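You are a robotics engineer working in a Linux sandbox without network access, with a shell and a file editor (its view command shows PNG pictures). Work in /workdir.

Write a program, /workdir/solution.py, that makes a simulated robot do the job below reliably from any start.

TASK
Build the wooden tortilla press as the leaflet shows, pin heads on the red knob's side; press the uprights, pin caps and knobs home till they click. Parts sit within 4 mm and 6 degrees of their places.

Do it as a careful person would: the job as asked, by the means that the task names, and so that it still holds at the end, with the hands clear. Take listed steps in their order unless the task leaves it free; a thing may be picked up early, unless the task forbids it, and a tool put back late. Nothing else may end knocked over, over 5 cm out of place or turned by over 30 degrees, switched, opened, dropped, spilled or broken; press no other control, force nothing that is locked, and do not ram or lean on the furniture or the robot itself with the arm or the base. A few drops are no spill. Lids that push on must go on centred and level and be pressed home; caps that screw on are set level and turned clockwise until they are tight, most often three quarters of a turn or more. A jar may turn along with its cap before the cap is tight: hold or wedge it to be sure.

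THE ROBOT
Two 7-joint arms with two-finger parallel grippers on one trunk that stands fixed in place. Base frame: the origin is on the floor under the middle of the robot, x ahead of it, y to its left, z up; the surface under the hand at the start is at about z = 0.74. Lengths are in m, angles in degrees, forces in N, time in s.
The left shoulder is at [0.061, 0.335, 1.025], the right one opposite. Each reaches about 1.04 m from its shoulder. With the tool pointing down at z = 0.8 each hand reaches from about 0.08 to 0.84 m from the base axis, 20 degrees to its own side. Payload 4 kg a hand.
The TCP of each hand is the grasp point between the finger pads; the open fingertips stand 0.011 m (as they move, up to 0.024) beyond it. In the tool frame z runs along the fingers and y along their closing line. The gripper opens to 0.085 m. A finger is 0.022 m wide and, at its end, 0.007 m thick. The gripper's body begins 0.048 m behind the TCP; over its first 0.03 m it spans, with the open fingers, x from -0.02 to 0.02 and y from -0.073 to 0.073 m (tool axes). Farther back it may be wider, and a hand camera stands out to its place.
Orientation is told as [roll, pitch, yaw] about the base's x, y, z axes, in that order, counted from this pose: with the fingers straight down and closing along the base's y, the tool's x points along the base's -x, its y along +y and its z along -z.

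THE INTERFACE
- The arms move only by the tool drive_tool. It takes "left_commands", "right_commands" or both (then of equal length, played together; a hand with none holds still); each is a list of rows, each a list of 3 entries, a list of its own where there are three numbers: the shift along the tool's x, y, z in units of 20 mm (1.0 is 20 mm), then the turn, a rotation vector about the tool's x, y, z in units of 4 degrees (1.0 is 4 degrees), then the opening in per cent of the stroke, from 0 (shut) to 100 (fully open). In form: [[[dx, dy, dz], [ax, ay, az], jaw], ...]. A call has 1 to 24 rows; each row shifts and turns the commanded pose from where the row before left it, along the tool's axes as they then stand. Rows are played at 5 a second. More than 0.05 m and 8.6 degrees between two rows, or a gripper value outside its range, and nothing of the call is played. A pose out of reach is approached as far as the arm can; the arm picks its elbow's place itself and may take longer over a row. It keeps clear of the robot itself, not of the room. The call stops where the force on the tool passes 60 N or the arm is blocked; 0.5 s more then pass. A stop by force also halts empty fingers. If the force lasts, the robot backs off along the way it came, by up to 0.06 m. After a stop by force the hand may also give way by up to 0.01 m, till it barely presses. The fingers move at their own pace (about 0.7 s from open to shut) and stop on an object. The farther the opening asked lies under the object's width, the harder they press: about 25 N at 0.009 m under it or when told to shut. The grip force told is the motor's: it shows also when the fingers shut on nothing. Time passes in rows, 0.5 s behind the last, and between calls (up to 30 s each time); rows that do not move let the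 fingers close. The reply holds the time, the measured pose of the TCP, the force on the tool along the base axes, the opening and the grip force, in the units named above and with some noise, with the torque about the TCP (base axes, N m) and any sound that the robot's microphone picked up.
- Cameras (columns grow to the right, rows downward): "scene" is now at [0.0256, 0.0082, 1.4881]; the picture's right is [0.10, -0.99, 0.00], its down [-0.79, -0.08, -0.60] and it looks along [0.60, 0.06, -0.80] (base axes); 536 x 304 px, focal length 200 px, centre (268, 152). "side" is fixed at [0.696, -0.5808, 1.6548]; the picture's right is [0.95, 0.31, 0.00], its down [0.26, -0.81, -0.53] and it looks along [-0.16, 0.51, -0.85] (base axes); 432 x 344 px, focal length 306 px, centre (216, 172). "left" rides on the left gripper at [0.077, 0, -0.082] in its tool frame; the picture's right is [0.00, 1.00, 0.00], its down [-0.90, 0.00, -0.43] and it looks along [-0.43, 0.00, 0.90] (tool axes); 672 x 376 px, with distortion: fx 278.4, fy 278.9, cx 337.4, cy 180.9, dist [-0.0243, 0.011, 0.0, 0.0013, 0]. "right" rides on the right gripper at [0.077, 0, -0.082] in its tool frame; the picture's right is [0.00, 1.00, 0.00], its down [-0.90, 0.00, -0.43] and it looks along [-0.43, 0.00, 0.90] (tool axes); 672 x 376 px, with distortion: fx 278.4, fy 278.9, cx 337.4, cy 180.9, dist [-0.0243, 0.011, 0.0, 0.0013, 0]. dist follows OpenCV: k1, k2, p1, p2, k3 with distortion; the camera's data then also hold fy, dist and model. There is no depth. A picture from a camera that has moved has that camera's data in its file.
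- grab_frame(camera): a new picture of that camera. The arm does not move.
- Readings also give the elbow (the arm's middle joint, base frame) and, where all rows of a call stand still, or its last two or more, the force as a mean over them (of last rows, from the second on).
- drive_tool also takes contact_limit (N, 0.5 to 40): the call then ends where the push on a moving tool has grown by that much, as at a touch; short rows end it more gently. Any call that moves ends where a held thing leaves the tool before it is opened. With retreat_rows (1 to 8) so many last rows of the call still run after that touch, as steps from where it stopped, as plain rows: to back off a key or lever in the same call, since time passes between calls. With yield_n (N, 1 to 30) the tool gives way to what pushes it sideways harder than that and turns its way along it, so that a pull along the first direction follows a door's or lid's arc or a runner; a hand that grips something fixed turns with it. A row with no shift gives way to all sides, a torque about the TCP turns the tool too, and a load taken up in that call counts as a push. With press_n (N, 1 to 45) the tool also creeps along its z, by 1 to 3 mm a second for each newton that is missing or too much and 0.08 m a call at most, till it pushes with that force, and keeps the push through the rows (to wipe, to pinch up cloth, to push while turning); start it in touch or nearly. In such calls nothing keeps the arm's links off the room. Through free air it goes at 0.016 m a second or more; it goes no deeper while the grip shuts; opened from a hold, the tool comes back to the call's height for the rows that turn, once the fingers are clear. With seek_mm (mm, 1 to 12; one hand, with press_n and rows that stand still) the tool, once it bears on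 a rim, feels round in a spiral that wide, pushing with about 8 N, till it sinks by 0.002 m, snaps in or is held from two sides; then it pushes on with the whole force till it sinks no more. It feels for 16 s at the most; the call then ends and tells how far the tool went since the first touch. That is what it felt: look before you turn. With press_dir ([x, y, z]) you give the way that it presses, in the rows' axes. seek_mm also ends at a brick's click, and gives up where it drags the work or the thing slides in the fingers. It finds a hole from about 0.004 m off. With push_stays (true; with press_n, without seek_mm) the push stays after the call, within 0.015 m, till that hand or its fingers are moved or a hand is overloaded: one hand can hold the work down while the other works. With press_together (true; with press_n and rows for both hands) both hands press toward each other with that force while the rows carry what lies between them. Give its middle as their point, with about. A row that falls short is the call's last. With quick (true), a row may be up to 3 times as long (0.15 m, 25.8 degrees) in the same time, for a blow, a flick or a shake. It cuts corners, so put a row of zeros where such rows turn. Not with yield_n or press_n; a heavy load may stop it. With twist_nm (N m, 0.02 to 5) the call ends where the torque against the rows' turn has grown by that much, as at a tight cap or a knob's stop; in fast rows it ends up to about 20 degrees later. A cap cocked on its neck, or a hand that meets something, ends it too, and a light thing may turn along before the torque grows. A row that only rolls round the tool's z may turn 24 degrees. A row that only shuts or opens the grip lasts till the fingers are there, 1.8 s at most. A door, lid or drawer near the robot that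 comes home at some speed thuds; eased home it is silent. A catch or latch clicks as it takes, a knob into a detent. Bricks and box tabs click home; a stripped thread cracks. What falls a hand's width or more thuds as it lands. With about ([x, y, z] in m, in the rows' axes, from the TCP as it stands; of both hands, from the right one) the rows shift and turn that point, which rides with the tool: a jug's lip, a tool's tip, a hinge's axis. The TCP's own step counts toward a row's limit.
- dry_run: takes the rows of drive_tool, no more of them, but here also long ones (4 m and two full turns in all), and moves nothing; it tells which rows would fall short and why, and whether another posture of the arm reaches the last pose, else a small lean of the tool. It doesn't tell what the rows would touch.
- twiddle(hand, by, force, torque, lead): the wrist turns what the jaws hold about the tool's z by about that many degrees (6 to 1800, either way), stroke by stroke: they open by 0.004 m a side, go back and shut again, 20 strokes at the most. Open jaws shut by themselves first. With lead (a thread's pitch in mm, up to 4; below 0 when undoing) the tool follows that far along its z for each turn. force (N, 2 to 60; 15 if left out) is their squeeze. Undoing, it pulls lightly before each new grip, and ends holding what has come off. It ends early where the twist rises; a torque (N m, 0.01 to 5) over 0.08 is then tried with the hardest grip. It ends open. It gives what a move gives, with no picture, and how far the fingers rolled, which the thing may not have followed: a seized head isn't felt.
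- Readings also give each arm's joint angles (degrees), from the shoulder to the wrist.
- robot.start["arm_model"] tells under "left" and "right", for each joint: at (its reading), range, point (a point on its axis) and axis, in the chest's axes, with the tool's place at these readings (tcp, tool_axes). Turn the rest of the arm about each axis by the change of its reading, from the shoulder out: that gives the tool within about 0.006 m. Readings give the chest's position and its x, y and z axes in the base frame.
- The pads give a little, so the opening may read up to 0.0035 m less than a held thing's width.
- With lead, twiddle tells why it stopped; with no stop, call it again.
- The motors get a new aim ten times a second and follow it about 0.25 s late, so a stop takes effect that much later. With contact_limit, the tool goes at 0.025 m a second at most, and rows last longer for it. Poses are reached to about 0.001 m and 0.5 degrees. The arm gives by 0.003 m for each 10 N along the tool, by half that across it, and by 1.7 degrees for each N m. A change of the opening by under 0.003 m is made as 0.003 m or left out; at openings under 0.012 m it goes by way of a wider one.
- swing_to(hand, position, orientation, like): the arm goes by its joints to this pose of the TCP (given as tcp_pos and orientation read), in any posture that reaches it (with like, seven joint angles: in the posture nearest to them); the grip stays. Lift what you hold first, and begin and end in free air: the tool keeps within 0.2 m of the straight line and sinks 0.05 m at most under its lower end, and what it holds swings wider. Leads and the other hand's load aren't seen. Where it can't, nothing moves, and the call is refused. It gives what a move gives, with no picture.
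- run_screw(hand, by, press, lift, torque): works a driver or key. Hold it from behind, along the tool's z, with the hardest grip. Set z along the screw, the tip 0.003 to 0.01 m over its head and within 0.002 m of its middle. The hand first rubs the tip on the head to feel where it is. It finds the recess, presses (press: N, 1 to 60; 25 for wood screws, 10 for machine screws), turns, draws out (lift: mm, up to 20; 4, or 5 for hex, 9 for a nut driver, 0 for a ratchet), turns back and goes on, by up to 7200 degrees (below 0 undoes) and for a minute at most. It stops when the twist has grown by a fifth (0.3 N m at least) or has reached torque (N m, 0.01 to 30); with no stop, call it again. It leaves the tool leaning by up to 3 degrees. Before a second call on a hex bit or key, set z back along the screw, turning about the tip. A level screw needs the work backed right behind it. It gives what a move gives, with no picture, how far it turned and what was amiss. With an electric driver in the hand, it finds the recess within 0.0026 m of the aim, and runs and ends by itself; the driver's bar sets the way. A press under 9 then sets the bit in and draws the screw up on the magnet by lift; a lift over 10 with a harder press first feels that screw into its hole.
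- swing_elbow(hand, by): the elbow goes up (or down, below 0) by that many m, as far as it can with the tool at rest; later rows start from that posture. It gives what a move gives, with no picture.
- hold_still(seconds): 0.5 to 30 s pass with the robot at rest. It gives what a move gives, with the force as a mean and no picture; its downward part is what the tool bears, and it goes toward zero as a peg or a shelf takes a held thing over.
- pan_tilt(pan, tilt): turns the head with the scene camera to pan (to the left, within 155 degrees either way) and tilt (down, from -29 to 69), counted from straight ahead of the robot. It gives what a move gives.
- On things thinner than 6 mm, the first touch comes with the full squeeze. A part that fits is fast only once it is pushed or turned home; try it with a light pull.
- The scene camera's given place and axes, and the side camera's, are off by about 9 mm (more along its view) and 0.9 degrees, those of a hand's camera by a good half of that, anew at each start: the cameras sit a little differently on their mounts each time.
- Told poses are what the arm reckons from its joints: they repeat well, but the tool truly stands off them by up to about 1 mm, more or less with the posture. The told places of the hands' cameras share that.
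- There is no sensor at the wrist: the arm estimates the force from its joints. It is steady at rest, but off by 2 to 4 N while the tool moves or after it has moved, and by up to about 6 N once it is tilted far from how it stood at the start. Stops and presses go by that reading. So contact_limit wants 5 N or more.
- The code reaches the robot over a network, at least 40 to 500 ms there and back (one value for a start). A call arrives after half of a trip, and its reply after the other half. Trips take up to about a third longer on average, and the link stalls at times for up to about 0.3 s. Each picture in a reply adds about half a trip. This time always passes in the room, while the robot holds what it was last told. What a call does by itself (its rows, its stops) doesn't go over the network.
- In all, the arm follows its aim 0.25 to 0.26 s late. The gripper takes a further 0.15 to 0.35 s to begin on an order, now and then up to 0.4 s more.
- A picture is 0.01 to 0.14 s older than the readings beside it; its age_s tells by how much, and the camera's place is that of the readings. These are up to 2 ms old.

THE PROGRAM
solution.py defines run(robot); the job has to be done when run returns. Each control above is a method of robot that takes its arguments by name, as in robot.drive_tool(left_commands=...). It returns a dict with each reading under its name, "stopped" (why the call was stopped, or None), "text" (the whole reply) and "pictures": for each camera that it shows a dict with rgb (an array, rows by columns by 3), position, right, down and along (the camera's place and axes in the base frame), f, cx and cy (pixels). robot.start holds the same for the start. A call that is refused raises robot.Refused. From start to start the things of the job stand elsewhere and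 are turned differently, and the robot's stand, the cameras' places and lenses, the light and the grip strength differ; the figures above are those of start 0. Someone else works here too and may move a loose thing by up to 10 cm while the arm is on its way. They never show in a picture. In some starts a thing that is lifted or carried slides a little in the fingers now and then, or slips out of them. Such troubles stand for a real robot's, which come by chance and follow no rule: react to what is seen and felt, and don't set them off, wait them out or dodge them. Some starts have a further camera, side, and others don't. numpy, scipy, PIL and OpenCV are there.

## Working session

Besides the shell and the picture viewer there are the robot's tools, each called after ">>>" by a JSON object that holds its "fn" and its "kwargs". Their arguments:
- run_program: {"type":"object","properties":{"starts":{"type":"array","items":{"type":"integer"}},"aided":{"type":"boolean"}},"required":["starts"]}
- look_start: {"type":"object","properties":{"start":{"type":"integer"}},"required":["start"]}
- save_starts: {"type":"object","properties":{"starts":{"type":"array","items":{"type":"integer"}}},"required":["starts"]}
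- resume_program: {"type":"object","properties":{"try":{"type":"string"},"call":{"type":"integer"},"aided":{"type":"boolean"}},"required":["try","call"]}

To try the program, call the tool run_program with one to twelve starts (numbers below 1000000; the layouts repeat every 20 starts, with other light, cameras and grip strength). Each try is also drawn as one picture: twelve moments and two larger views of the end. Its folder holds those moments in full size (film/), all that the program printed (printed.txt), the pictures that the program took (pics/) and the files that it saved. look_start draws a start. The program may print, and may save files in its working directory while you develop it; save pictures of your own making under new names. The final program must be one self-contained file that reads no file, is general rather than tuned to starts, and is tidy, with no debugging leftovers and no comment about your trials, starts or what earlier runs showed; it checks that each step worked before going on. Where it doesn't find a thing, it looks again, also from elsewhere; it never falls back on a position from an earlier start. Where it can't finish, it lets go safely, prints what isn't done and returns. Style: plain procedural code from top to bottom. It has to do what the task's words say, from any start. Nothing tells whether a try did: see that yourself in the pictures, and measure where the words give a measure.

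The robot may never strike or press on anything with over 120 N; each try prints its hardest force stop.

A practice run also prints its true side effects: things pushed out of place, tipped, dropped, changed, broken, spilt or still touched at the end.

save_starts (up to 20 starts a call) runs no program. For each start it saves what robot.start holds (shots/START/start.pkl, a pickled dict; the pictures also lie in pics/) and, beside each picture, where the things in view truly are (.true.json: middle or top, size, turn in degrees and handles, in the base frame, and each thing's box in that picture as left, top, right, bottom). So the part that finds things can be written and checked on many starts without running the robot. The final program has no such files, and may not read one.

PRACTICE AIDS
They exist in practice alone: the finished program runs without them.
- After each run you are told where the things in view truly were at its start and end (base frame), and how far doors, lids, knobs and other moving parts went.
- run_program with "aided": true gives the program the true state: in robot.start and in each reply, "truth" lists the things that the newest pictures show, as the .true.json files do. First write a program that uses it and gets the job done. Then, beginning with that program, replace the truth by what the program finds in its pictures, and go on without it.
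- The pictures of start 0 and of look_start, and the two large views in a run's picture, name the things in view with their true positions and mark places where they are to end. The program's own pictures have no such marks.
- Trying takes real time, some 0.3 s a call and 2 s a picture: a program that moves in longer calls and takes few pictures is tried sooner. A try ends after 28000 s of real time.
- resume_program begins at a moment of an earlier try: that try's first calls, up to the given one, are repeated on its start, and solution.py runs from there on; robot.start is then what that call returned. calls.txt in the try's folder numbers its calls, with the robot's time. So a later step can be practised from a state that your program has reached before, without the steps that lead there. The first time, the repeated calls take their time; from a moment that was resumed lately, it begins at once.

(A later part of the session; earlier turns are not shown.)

```bash
cd /workdir && cat p4_arm.py
```

```text
# ---------------------------------------------------------------- what is known

NOW = {}        # the robot and its latest readings
ARM = {}        # each arm's joints
PARTS = {}      # the pose of every part that is not in a hand
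HELD = {}       # hand: (part, its pose in the tool frame)
BUILT = {}      # the parts on the base, and their poses in its frame
LOST = {}       # the last known poses of the parts that are missing
HOME = []       # the parts that are fully in their places, in the order of the steps
TABLE = {"z": 0.74}


def need(condition, trouble):
    if not condition:
        raise RuntimeError(trouble)


def act(control, **arguments):
    NOW.update(getattr(NOW["robot"], control)(**arguments))
    NOW["clicked"] = NOW.get("clicked") or any(told.startswith("heard") and ("snap" in told or "click" in told)
                                               for told in NOW["text"].splitlines())
    return NOW


def tool(hand):
    rotation = Rotation.from_euler("xyz", NOW[hand + "_orientation"], degrees=True).as_matrix()
    return frame(rotation @ TOOL_DOWN, NOW[hand + "_tcp_pos"])


def gap(hand):
    return NOW[hand + "_finger_gap"]


def force(hand):
    return np.array(NOW[hand + "_force"])


def joints(hand):
    return np.radians(NOW[hand + "_joint angles"])


def load(hand):
    return HELD[hand][0] if hand in HELD else None


def holds_on(hand):
    return abs(gap(hand) - NOW[hand + " grasp"]["width"] + 0.001) < 0.005


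def check_hold(hand):
    need(hand not in HELD or holds_on(hand), f"the {load(hand)} has slipped out of the fingers")


def world():
    return {**PARTS, **{name: tool(hand) @ grip for hand, (name, grip) in HELD.items()}}


def snap(hand):
    drive(hand, [], rest=1)
    picture = act("grab_frame", camera=hand)["pictures"][hand]
    tools = {h: tool(h) for h in HANDS}
    axes = np.array([picture["right"], picture["down"], picture["along"]]).T
    tools[hand][:3, :3] = Rotation.from_matrix(axes @ CAMERA_AXES.T).as_matrix()
    return make_view(hand, picture, tools, {h: gap(h) for h in HANDS})


# ---------------------------------------------------------------- the arms' joints

UPPER_ARM, FOREARM, WRIST = 0.4208, 0.3143, 0.3095
SWIVELS = np.radians(np.arange(-40, 81, 10))
STATION_YAWS = (0, 50, -50, 100, -100)


def load_arms(start):
    chest = frame(np.array(start["chest axes"]).T, start["chest position"])
    for hand in HANDS:
        told = start["arm_model"][hand]
        point, axis = carry(chest, np.array(told["point"])), unit(np.array(told["axis"]) @ chest[:3, :3].T)
        ARM[hand] = {"at": np.radians(told["at"]), "range": np.radians(told["range"]), "point": point, "axis": axis,
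                     "tool": chest @ frame(np.array(told["tool_axes"]).T, told["tcp"]),
                     "shoulder": np.append(point[0, :2], point[1, 2]), "sense": np.sign(axis[0, 2]),
                     "side": 1 if hand == "left" else -1}


def forward(hand, angles):
    """For rows of joint angles: the tool's rotation and place, each joint's axis and place."""
    arm, axes, points = ARM[hand], [], []
    rotation, offset = np.tile(np.eye(3), (len(angles), 1, 1)), 0
    for j in range(7):
        axes.append(rotation @ arm["axis"][j])
        points.append(rotation @ arm["point"][j] + offset)
        rotation = rotation @ Rotation.from_rotvec(np.outer(angles[:, j] - arm["at"][j], arm["axis"][j])).as_matrix()
        offset = points[-1] - rotation @ arm["point"][j]
    return rotation @ arm["tool"][:3, :3], rotation @ arm["tool"][:3, 3] + offset, np.stack(axes, 1), np.stack(points, 1)


def follow(hand, angles, paths):
    """The joint angles along each path, with the least joint motion, as the robot moves them."""
    track = []
    for goal in paths.transpose(1, 0, 2, 3):
        for _ in range(3):
            rotation, place, axes, points = forward(hand, angles)
            error = np.hstack([goal[:, :3, 3] - place, rotvec(goal[:, :3, :3] @ rotation.transpose(0, 2, 1))])
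            jacobian = np.concatenate([np.cross(axes, place[:, None] - points), axes], axis=2)
            step = jacobian @ np.linalg.solve(jacobian.transpose(0, 2, 1) @ jacobian + 2e-5 * np.eye(6), error[..., None])
            angles = angles + np.clip(step[..., 0], -0.4, 0.4)
        track.append(np.where(np.abs(error).max(1, keepdims=True) < 0.003, angles, 9.0))
    return np.stack(track, 1)


def leeway(hand, angles):
    """How many degrees each joint is from the end of its useful range."""
    low, high = ARM[hand]["range"].T
    return np.degrees(np.minimum(angles - low, high - angles)) - (0, 15, 0, 8, 0, 0, 0)


def strain(hand, angles):
    """A cost for joints near their ends; infinite where they pass them."""
    margin = leeway(hand, angles)
    cost = (np.maximum(0, 1 - margin / (20, 20, 20, 20, 20, 12, 20)) ** 2).sum(-1)
    return np.where(margin.min(-1) > 2, cost, np.inf)


def postures(hand, poses):
    """Joint angles that reach each pose, for every swivel of the elbow, and their costs."""
    def angle(a, b, about):
        return np.arctan2((np.cross(a, b) * about).sum(-1), (a * b).sum(-1))

    arm = ARM[hand]
    along, across = poses[:, None, :3, 2], poses[:, None, :3, 1]
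    chord = poses[:, None, :3, 3] - WRIST * along - arm["shoulder"]
    span = np.linalg.norm(chord, axis=-1, keepdims=True)
    ahead = (span ** 2 + UPPER_ARM ** 2 - FOREARM ** 2) / (2 * span)
    outward = unit(np.cross(EZ, chord))
    bulge = np.cos(SWIVELS)[:, None] * np.cross(unit(chord), outward) + np.sin(SWIVELS)[:, None] * outward * arm["side"]
    upper = unit(ahead * unit(chord) + np.sqrt(np.maximum(UPPER_ARM ** 2 - ahead ** 2, 1e-8)) * bulge)
    fore = unit(chord - UPPER_ARM * upper)
    shoulder, elbow, wrist = unit(np.cross(EZ, upper)), unit(np.cross(upper, fore)), unit(np.cross(fore, along))
    angles = np.stack([angle(EY, shoulder, EZ) * arm["sense"], angle(EZ, upper, shoulder),
                       -angle(shoulder, elbow, upper) * arm["sense"], angle(upper, fore, elbow),
                       -angle(elbow, wrist, fore) * arm["sense"], angle(fore, along, wrist),
                       -angle(wrist, -across, along) * arm["sense"]], axis=-1)
    awkward = 0.25 * (SWIVELS - 0.3) ** 2 + np.exp(-(angles[..., 5] / 0.3) ** 2)
    return angles, np.where(span[..., 0] < UPPER_ARM + FOREARM, strain(hand, angles) + awkward, np.inf)


# ---------------------------------------------------------------- free space

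CELL, MAP_CORNER, MAP_CELLS = 0.0015, np.array([0.0, -0.9]), (800, 1200)
MARGINS = (0.0015, 0.0045, 0.009, 0.018)
CLOUDS = {}


def heights(poses):
    """The height of the table and of the given parts, over a grid."""
    top = np.full(MAP_CELLS, TABLE["z"], np.float32)
    for pose, body in placed_solids(poses, poses):
        cells = (carry(pose, body["corners"])[:, :2] - MAP_CORNER) / CELL
        (i0, j0), (i1, j1) = np.clip([cells.min(0), cells.max(0) + 2], 0, MAP_CELLS).astype(int)
        x, y = np.arange(i0, i1)[:, None] * CELL + MAP_CORNER[0], np.arange(j0, j1) * CELL + MAP_CORNER[1]
        low, high = np.full((i1 - i0, j1 - j0), -9.0), np.full((i1 - i0, j1 - j0), 9.0)
        for plane in body["planes"] @ inv(pose):
            level = -(plane[0] * x + plane[1] * y + plane[3]) / (plane[2] if abs(plane[2]) > 1e-6 else 1e-6)
            low, high = (np.maximum(low, level), high) if plane[2] < -1e-6 else (low, np.minimum(high, level))
        top[i0:i1, j0:j1] = np.maximum(top[i0:i1, j0:j1], np.where(high >= low, high, 0))
    return top


def height_at(top, points):
    i, j = (np.clip((points[..., k] - MAP_CORNER[k]) / CELL + 0.5, 0, MAP_CELLS[k] - 1).astype(np.int32) for k in (0, 1))
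    return top[i, j]


def ground(without=None):
    """Height maps of all parts but one, widened by each of the margins."""
    top = heights({name: pose for name, pose in world().items() if name != without})
    if "board" in PARTS:
        i, j = ((PARTS["board"][:2, 3] + (-0.08, 0.22) - MAP_CORNER) / CELL).astype(int)
        top[i:, j:] = np.maximum(top[i:, j:], TABLE["z"] + 0.22)    # other people's things, beside the parts board
    maps = []
    for before, margin in zip((0,) + MARGINS, MARGINS):
        width = 2 * round((margin - before) / CELL) + 1
        top = cv2.dilate(top, cv2.getStructuringElement(cv2.MORPH_ELLIPSE, (width, width)))
        maps.append(top)
    return maps


def hand_cloud(opening):
    """Points on the fingers, and on the rest of the hand, in the tool frame."""
    key = round(opening, 3)
    if key not in CLOUDS:
        fingers = [solid(points) for points in finger_bodies(key)]
        CLOUDS[key] = skin(fingers[:4], 0.003), np.vstack([skin(fingers[4:], 0.008), HAND_SKIN])
    return CLOUDS[key]


def burden(hand):
    """Points on the hand and on what it holds, in the tool frame."""
    return np.vstack(hand_cloud(gap(hand)) + ((carry(HELD[hand][1], part_cloud(load(hand))),) if hand in HELD else ()))


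def part_cloud(name):
    if kind(name) not in CLOUDS:
        CLOUDS[kind(name)] = skin(shape(name)["solids"], 0.008 if kind(name) == "plate" else 0.004)
    return CLOUDS[kind(name)]


HAND_SKIN = skin([solid(points) for points in HAND_BODIES], 0.012)


def headroom(top, poses, cloud):
    """For each pose, how far the cloud's lowest point is over the height map."""
    result = np.zeros(len(poses))
    for k in range(0, len(poses), 200):
        some = poses[k:k + 200].astype(np.float32)
        points = (some[:, :3, :3] @ cloud.T.astype(np.float32) + some[:, :3, 3:]).transpose(0, 2, 1)
        result[k:k + 200] = (points[..., 2] - height_at(top, points)).min(1)
    return result


def crowding(maps, poses, opening):
    """A cost for a hand that comes near to things; infinite where it would touch them."""
    fingers, body = hand_cloud(opening)
    total = np.zeros(len(poses))
    for cloud, levels, prices in ((body, maps[1:], (1.0, 0.35, 0.0)), (fingers, maps[:3], (0.8, 0.3, 0.0))):
        cost, alive = np.full(len(poses), np.inf), np.flatnonzero(np.isfinite(total))
        for level, (top, price) in enumerate(zip(levels, prices)):
            alive = alive[headroom(top, poses[alive], cloud) > (0.003 + 0.004 * level if cloud is body else 0.0007)]
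            cost[alive] = price
        total += cost
    return total


def limb(tool_poses, elbows):
    """Balls that cover a hand and its forearm: their middles for each pose, and their radii."""
    balls = np.array([[0, 0, 0, 0.03], [0, 0.035, -0.06, 0.042], [0, -0.035, -0.06, 0.042], [0.08, 0, -0.1, 0.027],
                      [0.05, 0, -0.156, 0.055]] + [[0, 0, -z, 0.052] for z in np.linspace(0.11, WRIST, 5)])
    hand = balls[:, :3] @ tool_poses[:, :3, :3].transpose(0, 2, 1) + tool_poses[:, None, :3, 3]
    forearm = hand[:, -1:] + np.linspace(0.2, 1, 5)[:, None] * (elbows[:, None] - hand[:, -1:])
    return np.hstack([hand, forearm]), np.append(balls[:, 3], np.full(5, 0.055))


def arms_apart(one, other):
    (a, a_radius), (b, b_radius) = one, other
    return (np.linalg.norm(a[:, :, None] - b[:, None], axis=-1) - a_radius[:, None] - b_radius).min((1, 2))


def resting_limb(hand):
    return limb(tool(hand)[None], np.array([NOW[hand + "_elbow"]]))


# ---------------------------------------------------------------- moving

def line(a, b, step=0.04, degrees=8.0):
    """Poses from a (left out) to b."""
    distance, angle = apart(a, b)
    shares = np.linspace(0, 1, int(max(distance / step, angle / degrees)) + 2)[1:]
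    about = rotvec(a[:3, :3].T @ b[:3, :3])
    return [frame(a[:3, :3] @ Rotation.from_rotvec(about * s).as_matrix(), a[:3, 3] + (b[:3, 3] - a[:3, 3]) * s) for s in shares]


def chain(poses, step=0.04):
    return [poses[0]] + [pose for a, b in zip(poses, poses[1:]) for pose in line(a, b, step)]


def rows_along(start, path, opening):
    return [[list(a[:3, :3].T @ (b[:3, 3] - a[:3, 3]) / 0.02), list(np.degrees(rotvec(a[:3, :3].T @ b[:3, :3])) / 4), opening]
            for a, b in zip([start] + list(path), path)]


def jaw(hand):
    return NOW.get(hand + " jaw", 100.0)


def still_rows(hand, count):
    return [[[0, 0, 0], [0, 0, 0], jaw(hand)]] * count


def drive(hand, path, rest=0, **options):
    """Plays the path, and so many still rows behind it; tells whether it ran to its end."""
    rows = rows_along(tool(hand), list(path), jaw(hand)) + still_rows(hand, rest)
    for k in range(0, len(rows), 24):
        if act("drive_tool", **{hand + "_commands": rows[k:k + 24]}, **options)["stopped"]:
            return False
    return True


def slide(hand, goal, step=0.03, **options):
    return drive(hand, line(tool(hand), goal, step), **options)


def settle(hand, goal):
    """Takes up the last millimetre that friction and load leave."""
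    for _ in range(3):
        distance, angle = apart(tool(hand), goal)
        if distance < 0.0004 and angle < 0.3:
            break
        slide(hand, goal, rest=2)


def set_jaws(hand, opening):
    NOW[hand + " jaw"] = float(np.clip(opening / STROKE * 100, 0, 100))
    drive(hand, [], rest=3)


def wrist_span(hand, pose):
    return pose[:3, 3] - WRIST * pose[:3, 2] - ARM[hand]["shoulder"]


def within_reach(hand, pose, least, most):
    """The pose, moved level towards or from the shoulder till the wrist is within these distances of it."""
    out = wrist_span(hand, pose)
    flat = np.linalg.norm(out[:2])
    return moved(pose, out * (1, 1, 0) * (np.clip(flat, *np.sqrt(np.maximum(np.square([least, most]) - out[2] ** 2, (0, 0.1)))) / flat - 1))


def flight(hand, a, b, long_way, maps, cloud):
    """A path from a to b that rises clear of everything, rolling the tool the short or the long way round."""
    lean = np.cross(a[:3, 2], b[:3, 2])
    lean = unit(lean) * np.arctan2(np.linalg.norm(lean), a[:3, 2] @ b[:3, 2])
    roll = rotvec(a[:3, :3].T @ Rotation.from_rotvec(-lean).as_matrix() @ b[:3, :3])[2]
    roll -= long_way * np.copysign(2 * np.pi, roll)
    count = int(max(apart(a, b)[0] / 0.035, np.degrees(np.hypot(roll, np.linalg.norm(lean))) / 7.5)) + 2
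    level = [frame(Rotation.from_rotvec(lean * s).as_matrix() @ a[:3, :3] @ turn(EZ, np.degrees(roll) * s)[:3, :3],
                   a[:3, 3] + (b[:3, 3] - a[:3, 3]) * s) for s in np.linspace(0, 1, count)]
    spans = [np.linalg.norm(wrist_span(hand, pose)) for pose in (a, b)]
    for lift in np.arange(0, 0.33, 0.02):
        floor = min(a[2, 3], b[2, 3]) + lift
        raised = [within_reach(hand, moved(p, EZ * max(0, floor - p[2, 3])), min(0.42, *spans), max(0.705, *spans)) for p in level]
        if headroom(maps[-1], np.array(raised), cloud).min() > 0.022:
            path = [a] + raised[:1] * 2 * bool(lift) + raised[1:] + raised[-1:] * bool(lift) + [b]
            return chain(path, 0.045)[1:]
    return None


def path_cost(hand, angles, path, work):
    """What it costs the arm to play the path, and the work behind it, from these joint angles."""
    poses = np.array(list(path) + list(work))
    track = follow(hand, angles[None], poses[None])[0]
    costs = strain(hand, track)
    if not np.isfinite(costs).all():
        return np.inf
    elbows = forward(hand, track)[3][:, 3]
    room = arms_apart(limb(poses, elbows), resting_limb(OTHER[hand]))
    if room.min() < min(0.012, room[0] - 0.002) or elbows[:, 2].min() < TABLE["z"] + 0.24:
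        return np.inf
    singular = np.exp(-(track[len(path):, 5] / 0.25) ** 2).max() + 3 * (track[-1, 5] < 0)
    return costs[len(path):].max() + 0.3 * costs.max() + singular + 0.006 * len(path)


def passes_dry_run(hand, path):
    kept = [path[k] for k in np.unique(np.linspace(0, len(path) - 1, 24).round().astype(int))]
    try:
        reply = NOW["robot"].dry_run(**{hand + "_commands": rows_along(tool(hand), kept, jaw(hand))})
    except NOW["robot"].Refused:
        return False
    return hand + " hand would fall short" not in reply


def station(hand, pose, yaw):
    """A pose like this one but more upright, high up before the arm's own shoulder, where it can swing freely."""
    excess = np.degrees(np.arccos(np.clip(-pose[2, 2], -1, 1))) - 25
    rotation = (turn(EZ, yaw) @ turn(np.cross(EZ, pose[:3, 2]), max(excess, 0)) @ pose)[:3, :3]
    return frame(rotation, np.array([0.44, 0.30 * ARM[hand]["side"], TABLE["z"] + 0.33]) + 0.17 * rotation[:, 2] * (1, 1, 0))


def entries(hand, work, maps, cloud):
    """Joint angles at a station from which the arm reaches the work, each after its cost; the best first."""
    angles, costs = postures(hand, work[-1][None])
    seeds = angles[0][[k for k in np.argsort(costs[0])[:8] if np.isfinite(costs[0, k])]]
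    found = []
    for yaw in STATION_YAWS if len(seeds) else ():
        there = station(hand, work[0], yaw)
        back = flight(hand, work[0], there, False, maps, cloud)
        if back and sum(entry[0] < 0.6 for entry in found) < 4:
            starts = follow(hand, seeds, np.array([work[::-1] + back] * len(seeds)))[:, -1]
            found += [(path_cost(hand, start, back[::-1], work), start) for start in starts]
    return sorted(found, key=lambda entry: entry[0])


def way_out(hand, maps, cloud):
    """A path to a station, or else just high enough to swing from there; None if there is neither."""
    here = tool(hand)
    ends = [station(hand, here, yaw) for yaw in STATION_YAWS]
    ends += [within_reach(hand, frame(end[:3, :3], np.append(here[:2, 3], ends[0][2, 3])), 0.42, 0.68) for end in ends + [here]]
    paths = (flight(hand, here, end, False, maps, cloud) for end in ends)
    return next((path for path in paths if path and np.isfinite(path_cost(hand, joints(hand), path[:-1], path[-1:]))), None)


def loosen(hand, maps, cloud):
    """Takes an arm that is caught near the ends of its joints a short way to where it is freer and higher."""
    here, most = tool(hand), np.array([0.12, 0.12, 0.15, 0.6, 0.6, 0.6])
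    twists = most * np.random.default_rng(0).uniform((-1, -1, -0.3, -1, -1, -1), 1, (500, 6)) * np.linspace(0.3, 1, 500)[:, None]
    paths = np.array([[twisted(here, share * twist, here[:3, 3]) for share in np.linspace(0.1, 1, 10)] for twist in twists])
    tracks = follow(hand, np.tile(joints(hand), (len(paths), 1)), paths)
    costs = strain(hand, tracks[:, -1]) - 3 * twists[:, 2] + paths[:, -1, 2, 2]
    costs[(leeway(hand, tracks) < np.minimum(leeway(hand, joints(hand)), 2) - 0.5).any((1, 2))] = np.inf
    for k in np.argsort(costs)[:np.isfinite(costs).sum()]:
        room = arms_apart(limb(paths[k], forward(hand, tracks[k])[3][:, 3]), resting_limb(OTHER[hand]))
        clear = headroom(maps[1], np.array([here, *paths[k]]), cloud)
        if room.min() > min(0.012, room[0] - 0.002) and clear.min() > min(0.01, clear[0] - 0.001):
            return drive(hand, paths[k], rest=1)
    return False


def swing_to(hand, angles):
    rotation, place = forward(hand, angles[None])[:2]
    try:
        act("swing_to", hand=hand, position=list(place[0]), like=list(np.degrees(angles)),
            orientation=list(Rotation.from_matrix(rotation[0] @ TOOL_DOWN).as_euler("xyz", degrees=True)))
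    except NOW["robot"].Refused:
        return False
    return True


def swing(hand, work, maps, cloud, to_beat):
    """Changes the arm's posture at its station for one that suits the work, if that costs less than to_beat.
    Where the robot finds no way, other postures are tried, and then a way through the middle."""
    better = [angles for cost, angles in entries(hand, work, maps, cloud) if cost + 0.7 < to_beat]
    if not better:
        return False
    away = way_out(hand, maps, cloud)
    for _ in range(2):
        if away is None and loosen(hand, maps, cloud):
            away = way_out(hand, maps, cloud)
    if away is None or not drive(hand, away):
        return False
    if not any(swing_to(hand, angles) for angles in better[:4]):
        halfway, costs = postures(hand, station(hand, frame(TOOL_DOWN), 0)[None] @ [turn(EZ, yaw) for yaw in range(0, 360, 30)])
        nearest = (costs + np.abs(halfway - (joints(hand) + better[0]) / 2).sum(-1)).argmin()
        if swing_to(hand, halfway.reshape(-1, 7)[nearest]):
            any(swing_to(hand, angles) for angles in better[:8])
    return True


def go(hand, poses, maps=None):
    """Takes the tool over everything to the first pose, in a posture that also reaches the others."""
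    maps, cloud, work = maps or ground(load(hand)), burden(hand), chain(list(poses), 0.02)
    for may_swing in (True, False):
        check_hold(hand)
        paths = [flight(hand, tool(hand), work[0], long_way, maps, cloud) for long_way in (False, True)]
        options = sorted(((path_cost(hand, joints(hand), path, work), path) for path in paths if path), key=lambda o: o[0])
        best = options[0][0] if options else np.inf
        if may_swing and best > 0.9 and swing(hand, work, maps, cloud, best):
            continue
        for cost, path in options:
            if np.isfinite(cost) and passes_dry_run(hand, path + work):
                drive(hand, path, rest=1)
                check_hold(hand)
                distance, angle = apart(tool(hand), work[0])
                return distance < 0.008 and angle < 3
        if not (may_swing and np.isfinite(best) and swing(hand, work, maps, cloud, np.inf)):
            break
    return False


def park(hand):
    """Takes the hand to its own side: an empty one clear of the table, a full one low over it."""
    side = ARM[hand]["side"]
    places = np.array([(0.26, 0.56 * side, TABLE["z"] + 0.31)])
    if hand in HELD:
        places = box((0.5, 0.58), PARTS["base"][1, 3] + side * np.array([0.28, 0.33]), TABLE["z"] + np.arange(0.07, 0.25, 0.04))
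    if np.linalg.norm(tool(hand)[:3, 3] - places, axis=1).min() > 0.03:
        poses = np.array([frame(at=place) @ turn(EZ, yaw) @ frame(TOOL_DOWN) for place in places for yaw in range(0, 360, 30)])
        go_to_best(hand, poses, 5 * poses[:, 2, 3])


def go_to_best(hand, poses, costs):
    """Goes to one of the poses: a cheap one that suits the arm and isn't far from how it stands."""
    maps = ground(load(hand))
    angles, prices = postures(hand, poses)
    prices = prices + 0.12 * np.abs(angles - joints(hand)).sum(-1)
    costs = costs + prices.min(1)
    order = np.array([k for k in np.argsort(costs)[:1500] if np.isfinite(costs[k])], int)
    order = order[headroom(maps[-1], poses[order], burden(hand)) > 0.015]
    elbows = forward(hand, angles[order, prices[order].argmin(1)])[3][:, 3] if len(order) else np.zeros((0, 3))
    order = order[arms_apart(limb(poses[order], elbows), resting_limb(OTHER[hand])) > 0.03]
    tried = []
    for pose in poses[order]:
        if len(tried) < 9 and all(apart(pose, other)[1] > 20 + 8 * len(tried) for other in tried):
            tried.append(pose)
            if go(hand, [pose], maps):
                return True
    return False


def view_poses(hand, target, distance, rays, prices):
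    """Tool poses from which the camera sees the target along one of the rays, clear of the fingers, and their costs."""
    poses, costs = [], []
    for row in (-0.3, -0.1, 0.1):
        gaze = MOUNT[hand][:3, :3] @ unit(np.array([0, row, 1]))
        for ray, price in zip(rays, prices):
            aligned = frame(Rotation.align_vectors([ray], [gaze])[0].as_matrix())
            for roll in range(0, 360, 30):
                poses.append(frame(at=target - distance * ray) @ turn(ray, roll) @ aligned @ frame(at=-MOUNT[hand][:3, 3]))
                costs.append(price + abs(row + 0.1))
    return np.array(poses), np.array(costs)


def look(hand, target, distance, direction):
    """A picture of the target from about that distance and direction, or None if the arm can't get there."""
    rays = unit(direction + np.vstack([np.column_stack([circle(tilt, 8), np.zeros(8)]) for tilt in (0.2, 0.45, 0.8)] + [np.zeros(3)]))
    if not go_to_best(hand, *view_poses(hand, target, distance, rays, 6 * (1 - rays @ direction))):
        return None
    return snap(hand)


def look_across(hand):
    """A picture of the held part by the other hand's camera, from across this one's line of sight;
    None if the other hand is at work or can't get there."""
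    other = OTHER[hand]
    if tool(other)[2, 3] < TABLE["z"] + 0.16:
        return None
    points = carry(tool(hand) @ HELD[hand][1], shape(load(hand))["at"])
    target = points.mean(0)
    in_the_way = placed_solids(PARTS, PARTS) + [(tool(hand), solid(body)) for body in finger_bodies(gap(hand)) + HAND_BODIES]
    rays = unit(np.array([(x, y, -slope) for x, y in circle(1, 12) for slope in (0.4, 0.9, 1.8)]))
    prices = (3 * np.abs(rays @ unit(target - (tool(hand) @ MOUNT[hand])[:3, 3])) + rays[:, 1] * ARM[other]["side"]
              + [4 * hidden(points, target - 0.25 * ray, in_the_way, 0.001).mean() for ray in rays])
    set_jaws(other, STROKE)
    near, far = view_poses(other, target, 0.21, rays, prices), view_poses(other, target, 0.29, rays, prices + 0.4)
    view = snap(other) if go_to_best(other, *map(np.concatenate, zip(near, far))) else None
    park(other)
    return view
```

```bash
cd /workdir && sed -n 325,382p p5_c_task.py && cat p5_a_plan.py
```

```text
               seating("green knob", frame(at=LEVER_PEG), "lever")])


def goal_of(job):
    return PARTS[job["host"]] @ job["seat"]


def bring(job):
    """Takes the held part over its place. Returns the hand, and notes in the job the part's turn about its axis,
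    how far short of home the fingers must stop, and their opening for letting go."""
    hand, = HELD
    park(OTHER[hand])
    name, maps = load(hand), ground(load(hand))
    (cost,), ((waiting, inmost),), (opening,) = at_goal(hand, name, [actual_grasp(hand)], goal_of(job), maps)
    dbg("bring", name, cost, opening, lean_of(waiting))
    need(np.isfinite(cost), f"the {name} can't go to its place in this grip")
    off = inv(goal_of(job)) @ inmost @ HELD[hand][1]
    job.update(spin=frame(off[:3, :3]), short=off[2, 3], opening=opening)
    hover = moved(waiting, 0.025 * EZ)
    vantages = [hover]
    if name == "plate":     # it hides the base from straight above
        vantages = [moved(hover, PARTS["base"][:3, :3] @ (x, 0.015, 0)) for x in (0.1, -0.1)]
        vantages = [moved(pose, EZ * max(0, 0.02 - headroom(maps[-1], pose[None] @ HELD[hand][1], part_cloud(name))[0]))
                    for pose in sorted(vantages, key=lambda pose: np.linalg.norm(pose[:3, 3] - ARM[hand]["shoulder"]))]
    need(any(go(hand, [pose, hover, waiting, inmost], maps) for pose in vantages),
         f"the {hand} arm can't get to the place of the {name}")
    return hand


def tool_for(hand, job, out):
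    """The tool's pose when the held part stands so far out from its place."""
    return goal_of(job) @ shift(0, 0, out) @ job["spin"] @ inv(HELD[hand][1])


def line_up(hand, job):
    """Sets the held part just before its place, by two pictures of both."""
    out = travel(load(hand))
    sight(hand, "base", ON_BASE)
    settle(hand, moved(tool_for(hand, job, out + 0.005), 0.02 * EZ))
    settle(hand, tool_for(hand, job, out + 0.005))
    view = sight(hand)
    need(confirm("base", [view], free=FINE, least=0.3), "the base isn't where it was")
    if job["host"] in HINGED:
        confirm_hinged(job["host"], [view])
    settle(hand, tool_for(hand, job, out + 0.003))


def short_of_home(name, job):
    """How far the part stands out from its place, how far it is off to the side, and by how many degrees it is askew."""
    off = inv(goal_of(job)) @ world()[name]
    if name in HINGED:
        hole = np.array([0, SLOT_Y, CHEEK_HOLE]) * (name == "plate")
        return off[2, 3], np.linalg.norm((carry(off, hole) - hole)[:2]), apart(off, np.eye(4))[1]
    return off[2, 3], np.linalg.norm(off[:2, 3]), np.degrees(np.arccos(min(off[2, 2], 1)))


def press(hand, direction, push, **options):
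    drive(hand, [], rest=8, press_n=push, press_dir=push_direction(hand, direction), **options)


# ---------------------------------------------------------------- choosing grasps

LEANS = (0, 15, 30, 38, 45, 52, 60, 75, 90)
HOVER = 0.05
FAILED = []     # the choices with which the present step went wrong
LAYOVER = 1.0   # the cost of laying a part down to take it anew
PICK_ROOM = ((0.007, 0.0), (0.004, 0.4), (0.0025, 0.9))     # room beside each finger, and its cost
RELEASE_ROOM = ((0.004, 0.0), (0.002, 0.3), (0.0, 0.9))


def pinches(width, centre, across, leans, floors=((),), price=0.0):
    """Grasps in the part's frame. The pads meet the centre, the tool comes down the part's z and leans
    about the closing line. The fingertips are lifted clear of each set of floors: (normal, level)."""
    grasps = []
    for lean in leans:
        along = turn(across, lean)[:3, :3] @ -EZ
        for planes in floors:
            tip, lifted = np.array(centre) + 0.009 * along, 0.0
            for normal, level in planes:
                lift = max(0.0, level + 0.0018 + 0.011 * abs(np.cross(across, along) @ normal) - tip @ normal)
                tip, lifted = tip + lift * normal, lifted + lift
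            for closing in (across, -across):
                pose = frame(np.column_stack([np.cross(closing, along), closing, along]), tip - tip_reach(width) * along)
                if not any(np.allclose(pose, grasp["pose"]) for grasp in grasps):
                    grasps.append({"pose": pose, "width": width, "price": price + 30 * lifted, "final": True})
    return grasps


def upright_grasps(levels):
    shoulder, face, edge = (EZ, 0), (EX, -0.009), (-EY, -0.018)
    grasps = []
    for z, price in levels:
        grasps += pinches(0.036, (0, 0, z), EY, LEANS + (110, 130), ((shoulder,), (shoulder, face)), price)
        grasps += pinches(0.018, (0, 0, z + 0.005), EX, LEANS + (110,), ((shoulder,), (shoulder, edge)), price)
    return grasps


def round_grasps(width, z, top, floor):
    side = (EX, -width / 2)
    return (pinches(width, (0, 0, z), EY, LEANS, (floor, floor + (side,)))
            + pinches(width, (0, 0, z), EY, (110, 135) if floor else (105,), ((side, (-EZ, -top)),)))


def beam_grasps(centre, floor, hole_side, price=0.0):
    """Grasps across a bar along y; those that turn the camera towards the part's hole cost less."""
    grasps = pinches(0.024, centre, EX, (-30, -15, 0, 15, 30), (((EZ, floor),),), price)
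    for grasp in grasps:
        grasp["price"] += 0.8 * (grasp["pose"][1, 0] * hole_side < 0) + 0.5 * abs(grasp["pose"][1, 2])
    return grasps


def carrying(grasps, about):
    """Grasps that serve only to lay the part down elsewhere, given in a frame that is turned within the part's."""
    return [{**grasp, "pose": about @ grasp["pose"], "final": False} for grasp in grasps]


def pin_grasps(shaft):
    by_shaft = [grasp for z in (0.025, 0.55 * shaft, shaft - 0.016) for grasp in pinches(0.010, (0, z, 0.0058), EX, (0,), price=0.7)]
    return round_grasps(0.022, 0.006, PIN_HEAD, ()) + carrying(by_shaft, turn(EX, -90))


GRASPS = {
    "base": [grasp for x, y in ((CHEEK_X, SLOT_Y), (POST_X, -SLOT_Y)) for grasp in pinches(2 * x - 0.0126, (0, y, 0.005), EX, (0,))],
    "cheek": upright_grasps([(0.014, 0)]),
    "post": upright_grasps([(0.035, 0), (0.054, 0.1), (0.014, 0.3)]),
    "plate": beam_grasps((0, 0.022, 0.034), 0.021, 1),
    "lever": ([grasp for y, price in ((0.075, 0), (0.12, 0.3), (0.17, 0.8)) for grasp in beam_grasps((0, y, 0), -0.011, -1, price)]
              + [grasp for y in (0.12, 0.09, 0.15) for roll in (90, -90)
                 for grasp in carrying(pinches(0.026, (0, y, 0.0105), EX, (0,), price=20 * abs(y - 0.12)), turn(EY, roll))]),
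    "long pin": pin_grasps(PIN_SHAFT["long pin"]),
    "short pin": pin_grasps(PIN_SHAFT["short pin"]),
    "cap": (round_grasps(0.022, 0.008, CAP_HEIGHT, ((EZ, 0.001),))
            + pinches(0.022, (0, 0, 0.008), EY, LEANS[2:], (((EZ, 0.001), (EX, -0.0075)),), 0.7)
            + carrying(pinches(CAP_HEIGHT, (0, -CAP_HEIGHT / 2, 0.002), EY, (0,), price=0.5), turn(EX, -90))),
    "red knob": round_grasps(0.028, 0.021, 0.0278, ((EZ, 0),)),
    "green knob": round_grasps(0.042, 0.024, 0.0358, ((EZ, 0),)),
}


def lies_round(name, pose):
    return kind(name) in ROUND and abs(pose[2, 2]) < 0.7


def twins(name):
    """The turns that leave the part looking the same."""
    count = 24 if kind(name) in ROUND else 2 if kind(name) in ("cheek", "post") else 1
    return np.array([turn(EZ, 360 * k / count) for k in range(count)])


def rate(hand, stops, widths, rooms, maps):
    """What it costs the hand to be at each column of tool poses in turn, and the opening to use there."""
    level = (np.abs(stops[0][:, 2, 1]) < 0.3) | (len(stops) > 1)     # fingers that come straight down must close level
    costs, openings = np.where((stops[0][:, 2, 2] < -0.1) & level, 0.0, np.inf), widths.copy()
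    for poses in stops + [shift(0, 0, HOVER) @ stops[0]]:
        alive = np.flatnonzero(np.isfinite(costs))
        if len(alive):
            angles, prices = postures(hand, poses[alive])
            costs[alive] = np.maximum(costs[alive], (prices + 0.05 * np.abs(angles - joints(hand)).sum(-1)).min(1))
    costs += 0.3 * (1 + stops[0][:, 2, 2]) ** 2
    for width in np.unique(widths):
        alive = np.flatnonzero(np.isfinite(costs) & (widths == width))
        shut = np.max([crowding(maps, poses[alive], width) for poses in stops], axis=0)
        costs[alive[np.isinf(shut)]] = np.inf
        alive, shut = alive[np.isfinite(shut)], shut[np.isfinite(shut)]
        spread = np.array([np.maximum(shut, crowding(maps, stops[-1][alive], width + 2 * room)) + price for room, price in rooms])
        costs[alive] += spread.min(0)
        openings[alive] += 2 * np.maximum(np.array(rooms)[spread.argmin(0), 0], 0.0013)
    return costs, openings


def holds(hand, name, grasps, courses, rooms, maps):
    """For each grasp, its best tool poses along the part's course: cost, tool poses and opening.
    A course is a list of the part's poses; there is one for each grasp."""
    turns, offsets = twins(name), np.array([grasp["pose"] for grasp in grasps])
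    stops = [(stop[:, None] @ turns @ offsets[:, None]).reshape(-1, 4, 4) for stop in np.swapaxes(courses, 0, 1)]
    costs, openings = rate(hand, stops, np.repeat([grasp["width"] for grasp in grasps], len(turns)), rooms, maps)
    best = costs.reshape(len(grasps), -1).argmin(1) + len(turns) * np.arange(len(grasps))
    return costs[best], np.swapaxes(stops, 0, 1)[best], openings[best]


def at_rest(hand, name, grasps, pose, rooms, maps):
    return holds(hand, name, grasps, np.array([[pose]] * len(grasps)), rooms, maps)


def easiest(name, rooms=PICK_ROOM):
    """The cheapest way to take hold of the part, whatever comes of it."""
    grasps, maps, choices = GRASPS[kind(name)], ground(name), []
    for hand in HANDS:
        costs, stops, openings = at_rest(hand, name, grasps, PARTS[name], rooms, maps)
        choices += [{"cost": cost + grasp["price"], "name": name, "hand": hand, "grasp": grasp, "tool": stop[0], "opening": opening}
                    for cost, grasp, stop, opening in zip(costs, grasps, stops, openings)]
    return min(choices, key=lambda choice: choice["cost"])


def travel(name):
    """How far the part moves along its z from the first touch till it is home."""
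    return PIN_SHAFT.get(name, {"cheek": TENON, "post": TENON, "plate": 0.034, "lever": 0.031, "cap": 0.013}.get(kind(name), PEG_HEIGHT))


def course(name, grasp, goal):
    """Where the part waits before its place, and how far in the fingers can take it."""
    lowest = carry(grasp["pose"], hand_cloud(grasp["width"])[0])[:, 2].min()
    short = max(0.0, 0.004 - lowest) if abs(goal[2, 2]) < 0.5 else 0.0
    return [goal @ shift(0, 0, travel(name) + 0.005), goal @ shift(0, 0, short)]


def at_goal(hand, name, grasps, goal, maps):
    costs, stops, openings = holds(hand, name, grasps, np.array([course(name, grasp, goal) for grasp in grasps]), RELEASE_ROOM, maps)
    return np.where([grasp["final"] for grasp in grasps], costs, np.inf), stops, openings


def pokes(hand, face, maps, most=90, by=(0, 0, 0)):
    """Poses in which the shut fingertips touch the face's origin to push along its -z, best first, and their costs.
    The tool leans by so many degrees at most, and has room to move sideways by the given shift."""
    poses, prices, tip = [], [], tip_reach(0.0)
    for lean in [lean for lean in (0, 20, 30, 45, 60, 75, 90) if lean <= most]:
        for side in (1, -1):
            touch = np.array([side * 0.011 * (lean > 0), 0, tip - 0.005 * (lean == 90)])
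            for roll in range(0, 360, 15):
                poses.append(face @ turn(EZ, roll) @ turn(EY, 180 - side * lean) @ frame(at=-touch))
                prices.append(0.004 * lean)
    poses = np.array(poses)
    stops = [moved(poses, face[:3, 2] * out + share * np.array(by)) for out, share in ((0.015, 0), (0.004, 0.5), (0.004, 1), (0.004, 0))]
    costs = rate(hand, stops, np.zeros(len(poses)), ((0, 0),), maps)[0] + prices
    order = np.argsort(costs)[:np.isfinite(costs).sum()]
    return poses[order], costs[order]


def layovers(name, maps, count=12):
    """Poses in which the part may be laid down, to be taken anew: on level places with much room about them,
    well inside the table and near to both arms."""
    part, cell = shape(name), CELL / 0.3
    top = cv2.resize(maps[0], None, fx=0.3, fy=0.3, interpolation=cv2.INTER_NEAREST)
    spots = MAP_CORNER + cell * np.indices(top.shape).transpose(1, 2, 0)
    on_table = np.zeros(top.shape, np.uint8)
    cv2.fillConvexPoly(on_table, ((TABLE["outline"][:, :2] - MAP_CORNER) / cell)[:, ::-1].astype(np.int32), 1)
    on_table = cv2.erode(on_table, np.ones((9, 9)))
    away, places = np.linalg.norm((spots - (0.5, 0.0)) * (1, 0.7), axis=2), []
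    for level in [TABLE["z"]] + [PARTS[n][2, 3] for n in ("block", "board") if n in PARTS]:
        flat = cv2.distanceTransform(on_table * (np.abs(top - level) < 0.002), cv2.DIST_L2, 5) * cell
        free = cv2.distanceTransform(np.uint8(top < level + 0.008), cv2.DIST_L2, 5) * cell
        score = np.minimum(free, 0.12) + np.minimum(flat, np.linalg.norm(part["size"]) / 2 + 0.025) - 0.3 * away
        places.append((np.where(flat > np.median(part["size"]) / 2 + 0.01, score, -9), level, flat))
    poses = []
    for _ in range(count):
        score, level, flat = max(places, key=lambda place: place[0].max())
        spot = spots[np.unravel_index(score.argmax(), score.shape)]
        for rest in RESTING.get(kind(name), [np.eye(4)])[:2] if score.max() > -9 else ():
            under = -((part["corners"] - part["middle"]) @ rest[2, :3]).min()
            for yaw in [0] if kind(name) in ROUND and rest[2, 2] > 0.99 else range(0, 360, 30):
                pose = frame(at=np.append(spot, level + under)) @ turn(EZ, yaw) @ rest @ frame(at=-part["middle"])
                cells = np.round((carry(pose, part_cloud(name))[:, :2] - MAP_CORNER) / cell).astype(int)
                if flat[tuple(cells.T)].min() > 0.007:
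                    poses.append(pose)
        for score, _, _ in places:
            score[np.linalg.norm(spots - spot, axis=2) < 0.07] = -9
    return poses


def doubts(hand, name, grasps):
    """Further costs for the hand, and for the grasps, with which this step has gone wrong more than once."""
    failed = [choice["grasp"]["pose"] for choice in FAILED if (choice["hand"], choice["name"]) == (hand, name)]
    alike = np.array([sum(apart(pose, grasp["pose"])[1] < 12 for pose in failed) for grasp in grasps])
    return 0.3 * max(len(failed) - 1, 0) + 0.7 * np.maximum(alike - 1, 0)


def plan(name, goal, extra):
    """The cheapest way to get the part to its goal: cost, hand, grasp, its tool pose and opening, and the pose
    at which to lay the part down first, if any. Extra holds a further cost for each hand that might place it."""
    maps, grasps = ground(name), GRASPS[kind(name)]
    prices = np.array([grasp["price"] for grasp in grasps])
    picks = {hand: at_rest(hand, name, grasps, PARTS[name], PICK_ROOM, maps) for hand in HANDS}
    starts = {hand: picks[hand][0] + prices + doubts(hand, name, grasps) for hand in HANDS}
    ends = {hand: at_goal(hand, name, grasps, goal, maps)[0] + prices + doubts(hand, name, grasps) + extra[hand] for hand in HANDS}

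    def option(hand, costs, layover=None):
        k = costs.argmin()
        return {"cost": costs[k], "pick": min(s.min() for s in starts.values()), "name": name, "hand": hand, "grasp": grasps[k],
                "tool": picks[hand][1][k, 0], "opening": picks[hand][2][k], "layover": layover}

    def resting_costs(hand, costs, pose, rooms):
        """The costs, with that of having each grasp at the pose added."""
        usable = np.flatnonzero(np.isfinite(costs))
        total = np.full(len(grasps), np.inf)
        if len(usable):
            total[usable] = costs[usable] + at_rest(hand, name, [grasps[k] for k in usable], pose, rooms, maps)[0]
        return total

    best = min((option(hand, picks[hand][0] + ends[hand]) for hand in HANDS), key=lambda o: o["cost"])
    least = LAYOVER + min(costs.min() for costs in starts.values()) + min(costs.min() for costs in ends.values())
    for pose in layovers(name, maps) if least + 0.5 < best["cost"] else ():
        onward = min(resting_costs(hand, ends[hand], pose, PICK_ROOM[:2]).min() for hand in HANDS)
        for hand in HANDS if LAYOVER + onward < best["cost"] else ():
            costs = resting_costs(hand, starts[hand], pose, RELEASE_ROOM) + LAYOVER + onward
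            best = min(best, option(hand, costs, pose), key=lambda o: o["cost"])
        if best["cost"] < least + 0.5:
            break
    return best


def clear_slides(name, shifts):
    """Those of the shifts along which the part can slide over the table without meeting anything."""
    top, part = heights({n: pose for n, pose in PARTS.items() if n not in (*with_riders(name, PARTS[name]), "leaflet")}), shape(name)
    inner = part["middle"] + (part_cloud(name) - part["middle"]) * (1 - 0.003 / part["size"])
    cloud, outline = carry(PARTS[name], inner), np.float32(TABLE["outline"][:, :2])
    edge = np.linalg.norm(part["size"]) / 2
    return [by for by in shifts
            if headroom(top, np.array([frame(at=by * s + 0.003 * EZ) for s in np.linspace(0.1, 1, 12)]), cloud).min() > 0
            and cv2.pointPolygonTest(outline, tuple((cloud.mean(0) + by)[:2]), True) > edge]


def slide_ways(name):
    """The directions in which the part can be slid; a round one on its side would roll, except along its axis."""
    ways = np.column_stack([circle(1), np.zeros(24)])
    return ways[np.abs(ways @ unit(PARTS[name][:3, 2] * (1, 1, 0))) > 0.93] if lies_round(name, PARTS[name]) else ways


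def best_slide(name):
    """The cost and the shift of the best slide that takes the part to where it can be grasped."""
    maps, grasps, best = ground(name), GRASPS[kind(name)], (np.inf, ())
    prices = np.array([grasp["price"] for grasp in grasps])
    under = carry(PARTS[name], part_cloud(name))[:, 2].min()
    for length in (0.025, 0.045, 0.07, 0.10, 0.14, 0.19):
        for by in clear_slides(name, length * slide_ways(name)) if 12 * length < best[0] else ():
            if height_at(maps[0], middle_of(name) + np.outer((0.5, 1, 1.2), by)).min() < under - 0.008:
                continue
            cost = min((at_rest(hand, name, grasps, moved(PARTS[name], by), PICK_ROOM[:1], maps)[0] + prices).min() for hand in HANDS)
            best = min(best, (cost + 12 * length, tuple(by)))
    return best
```

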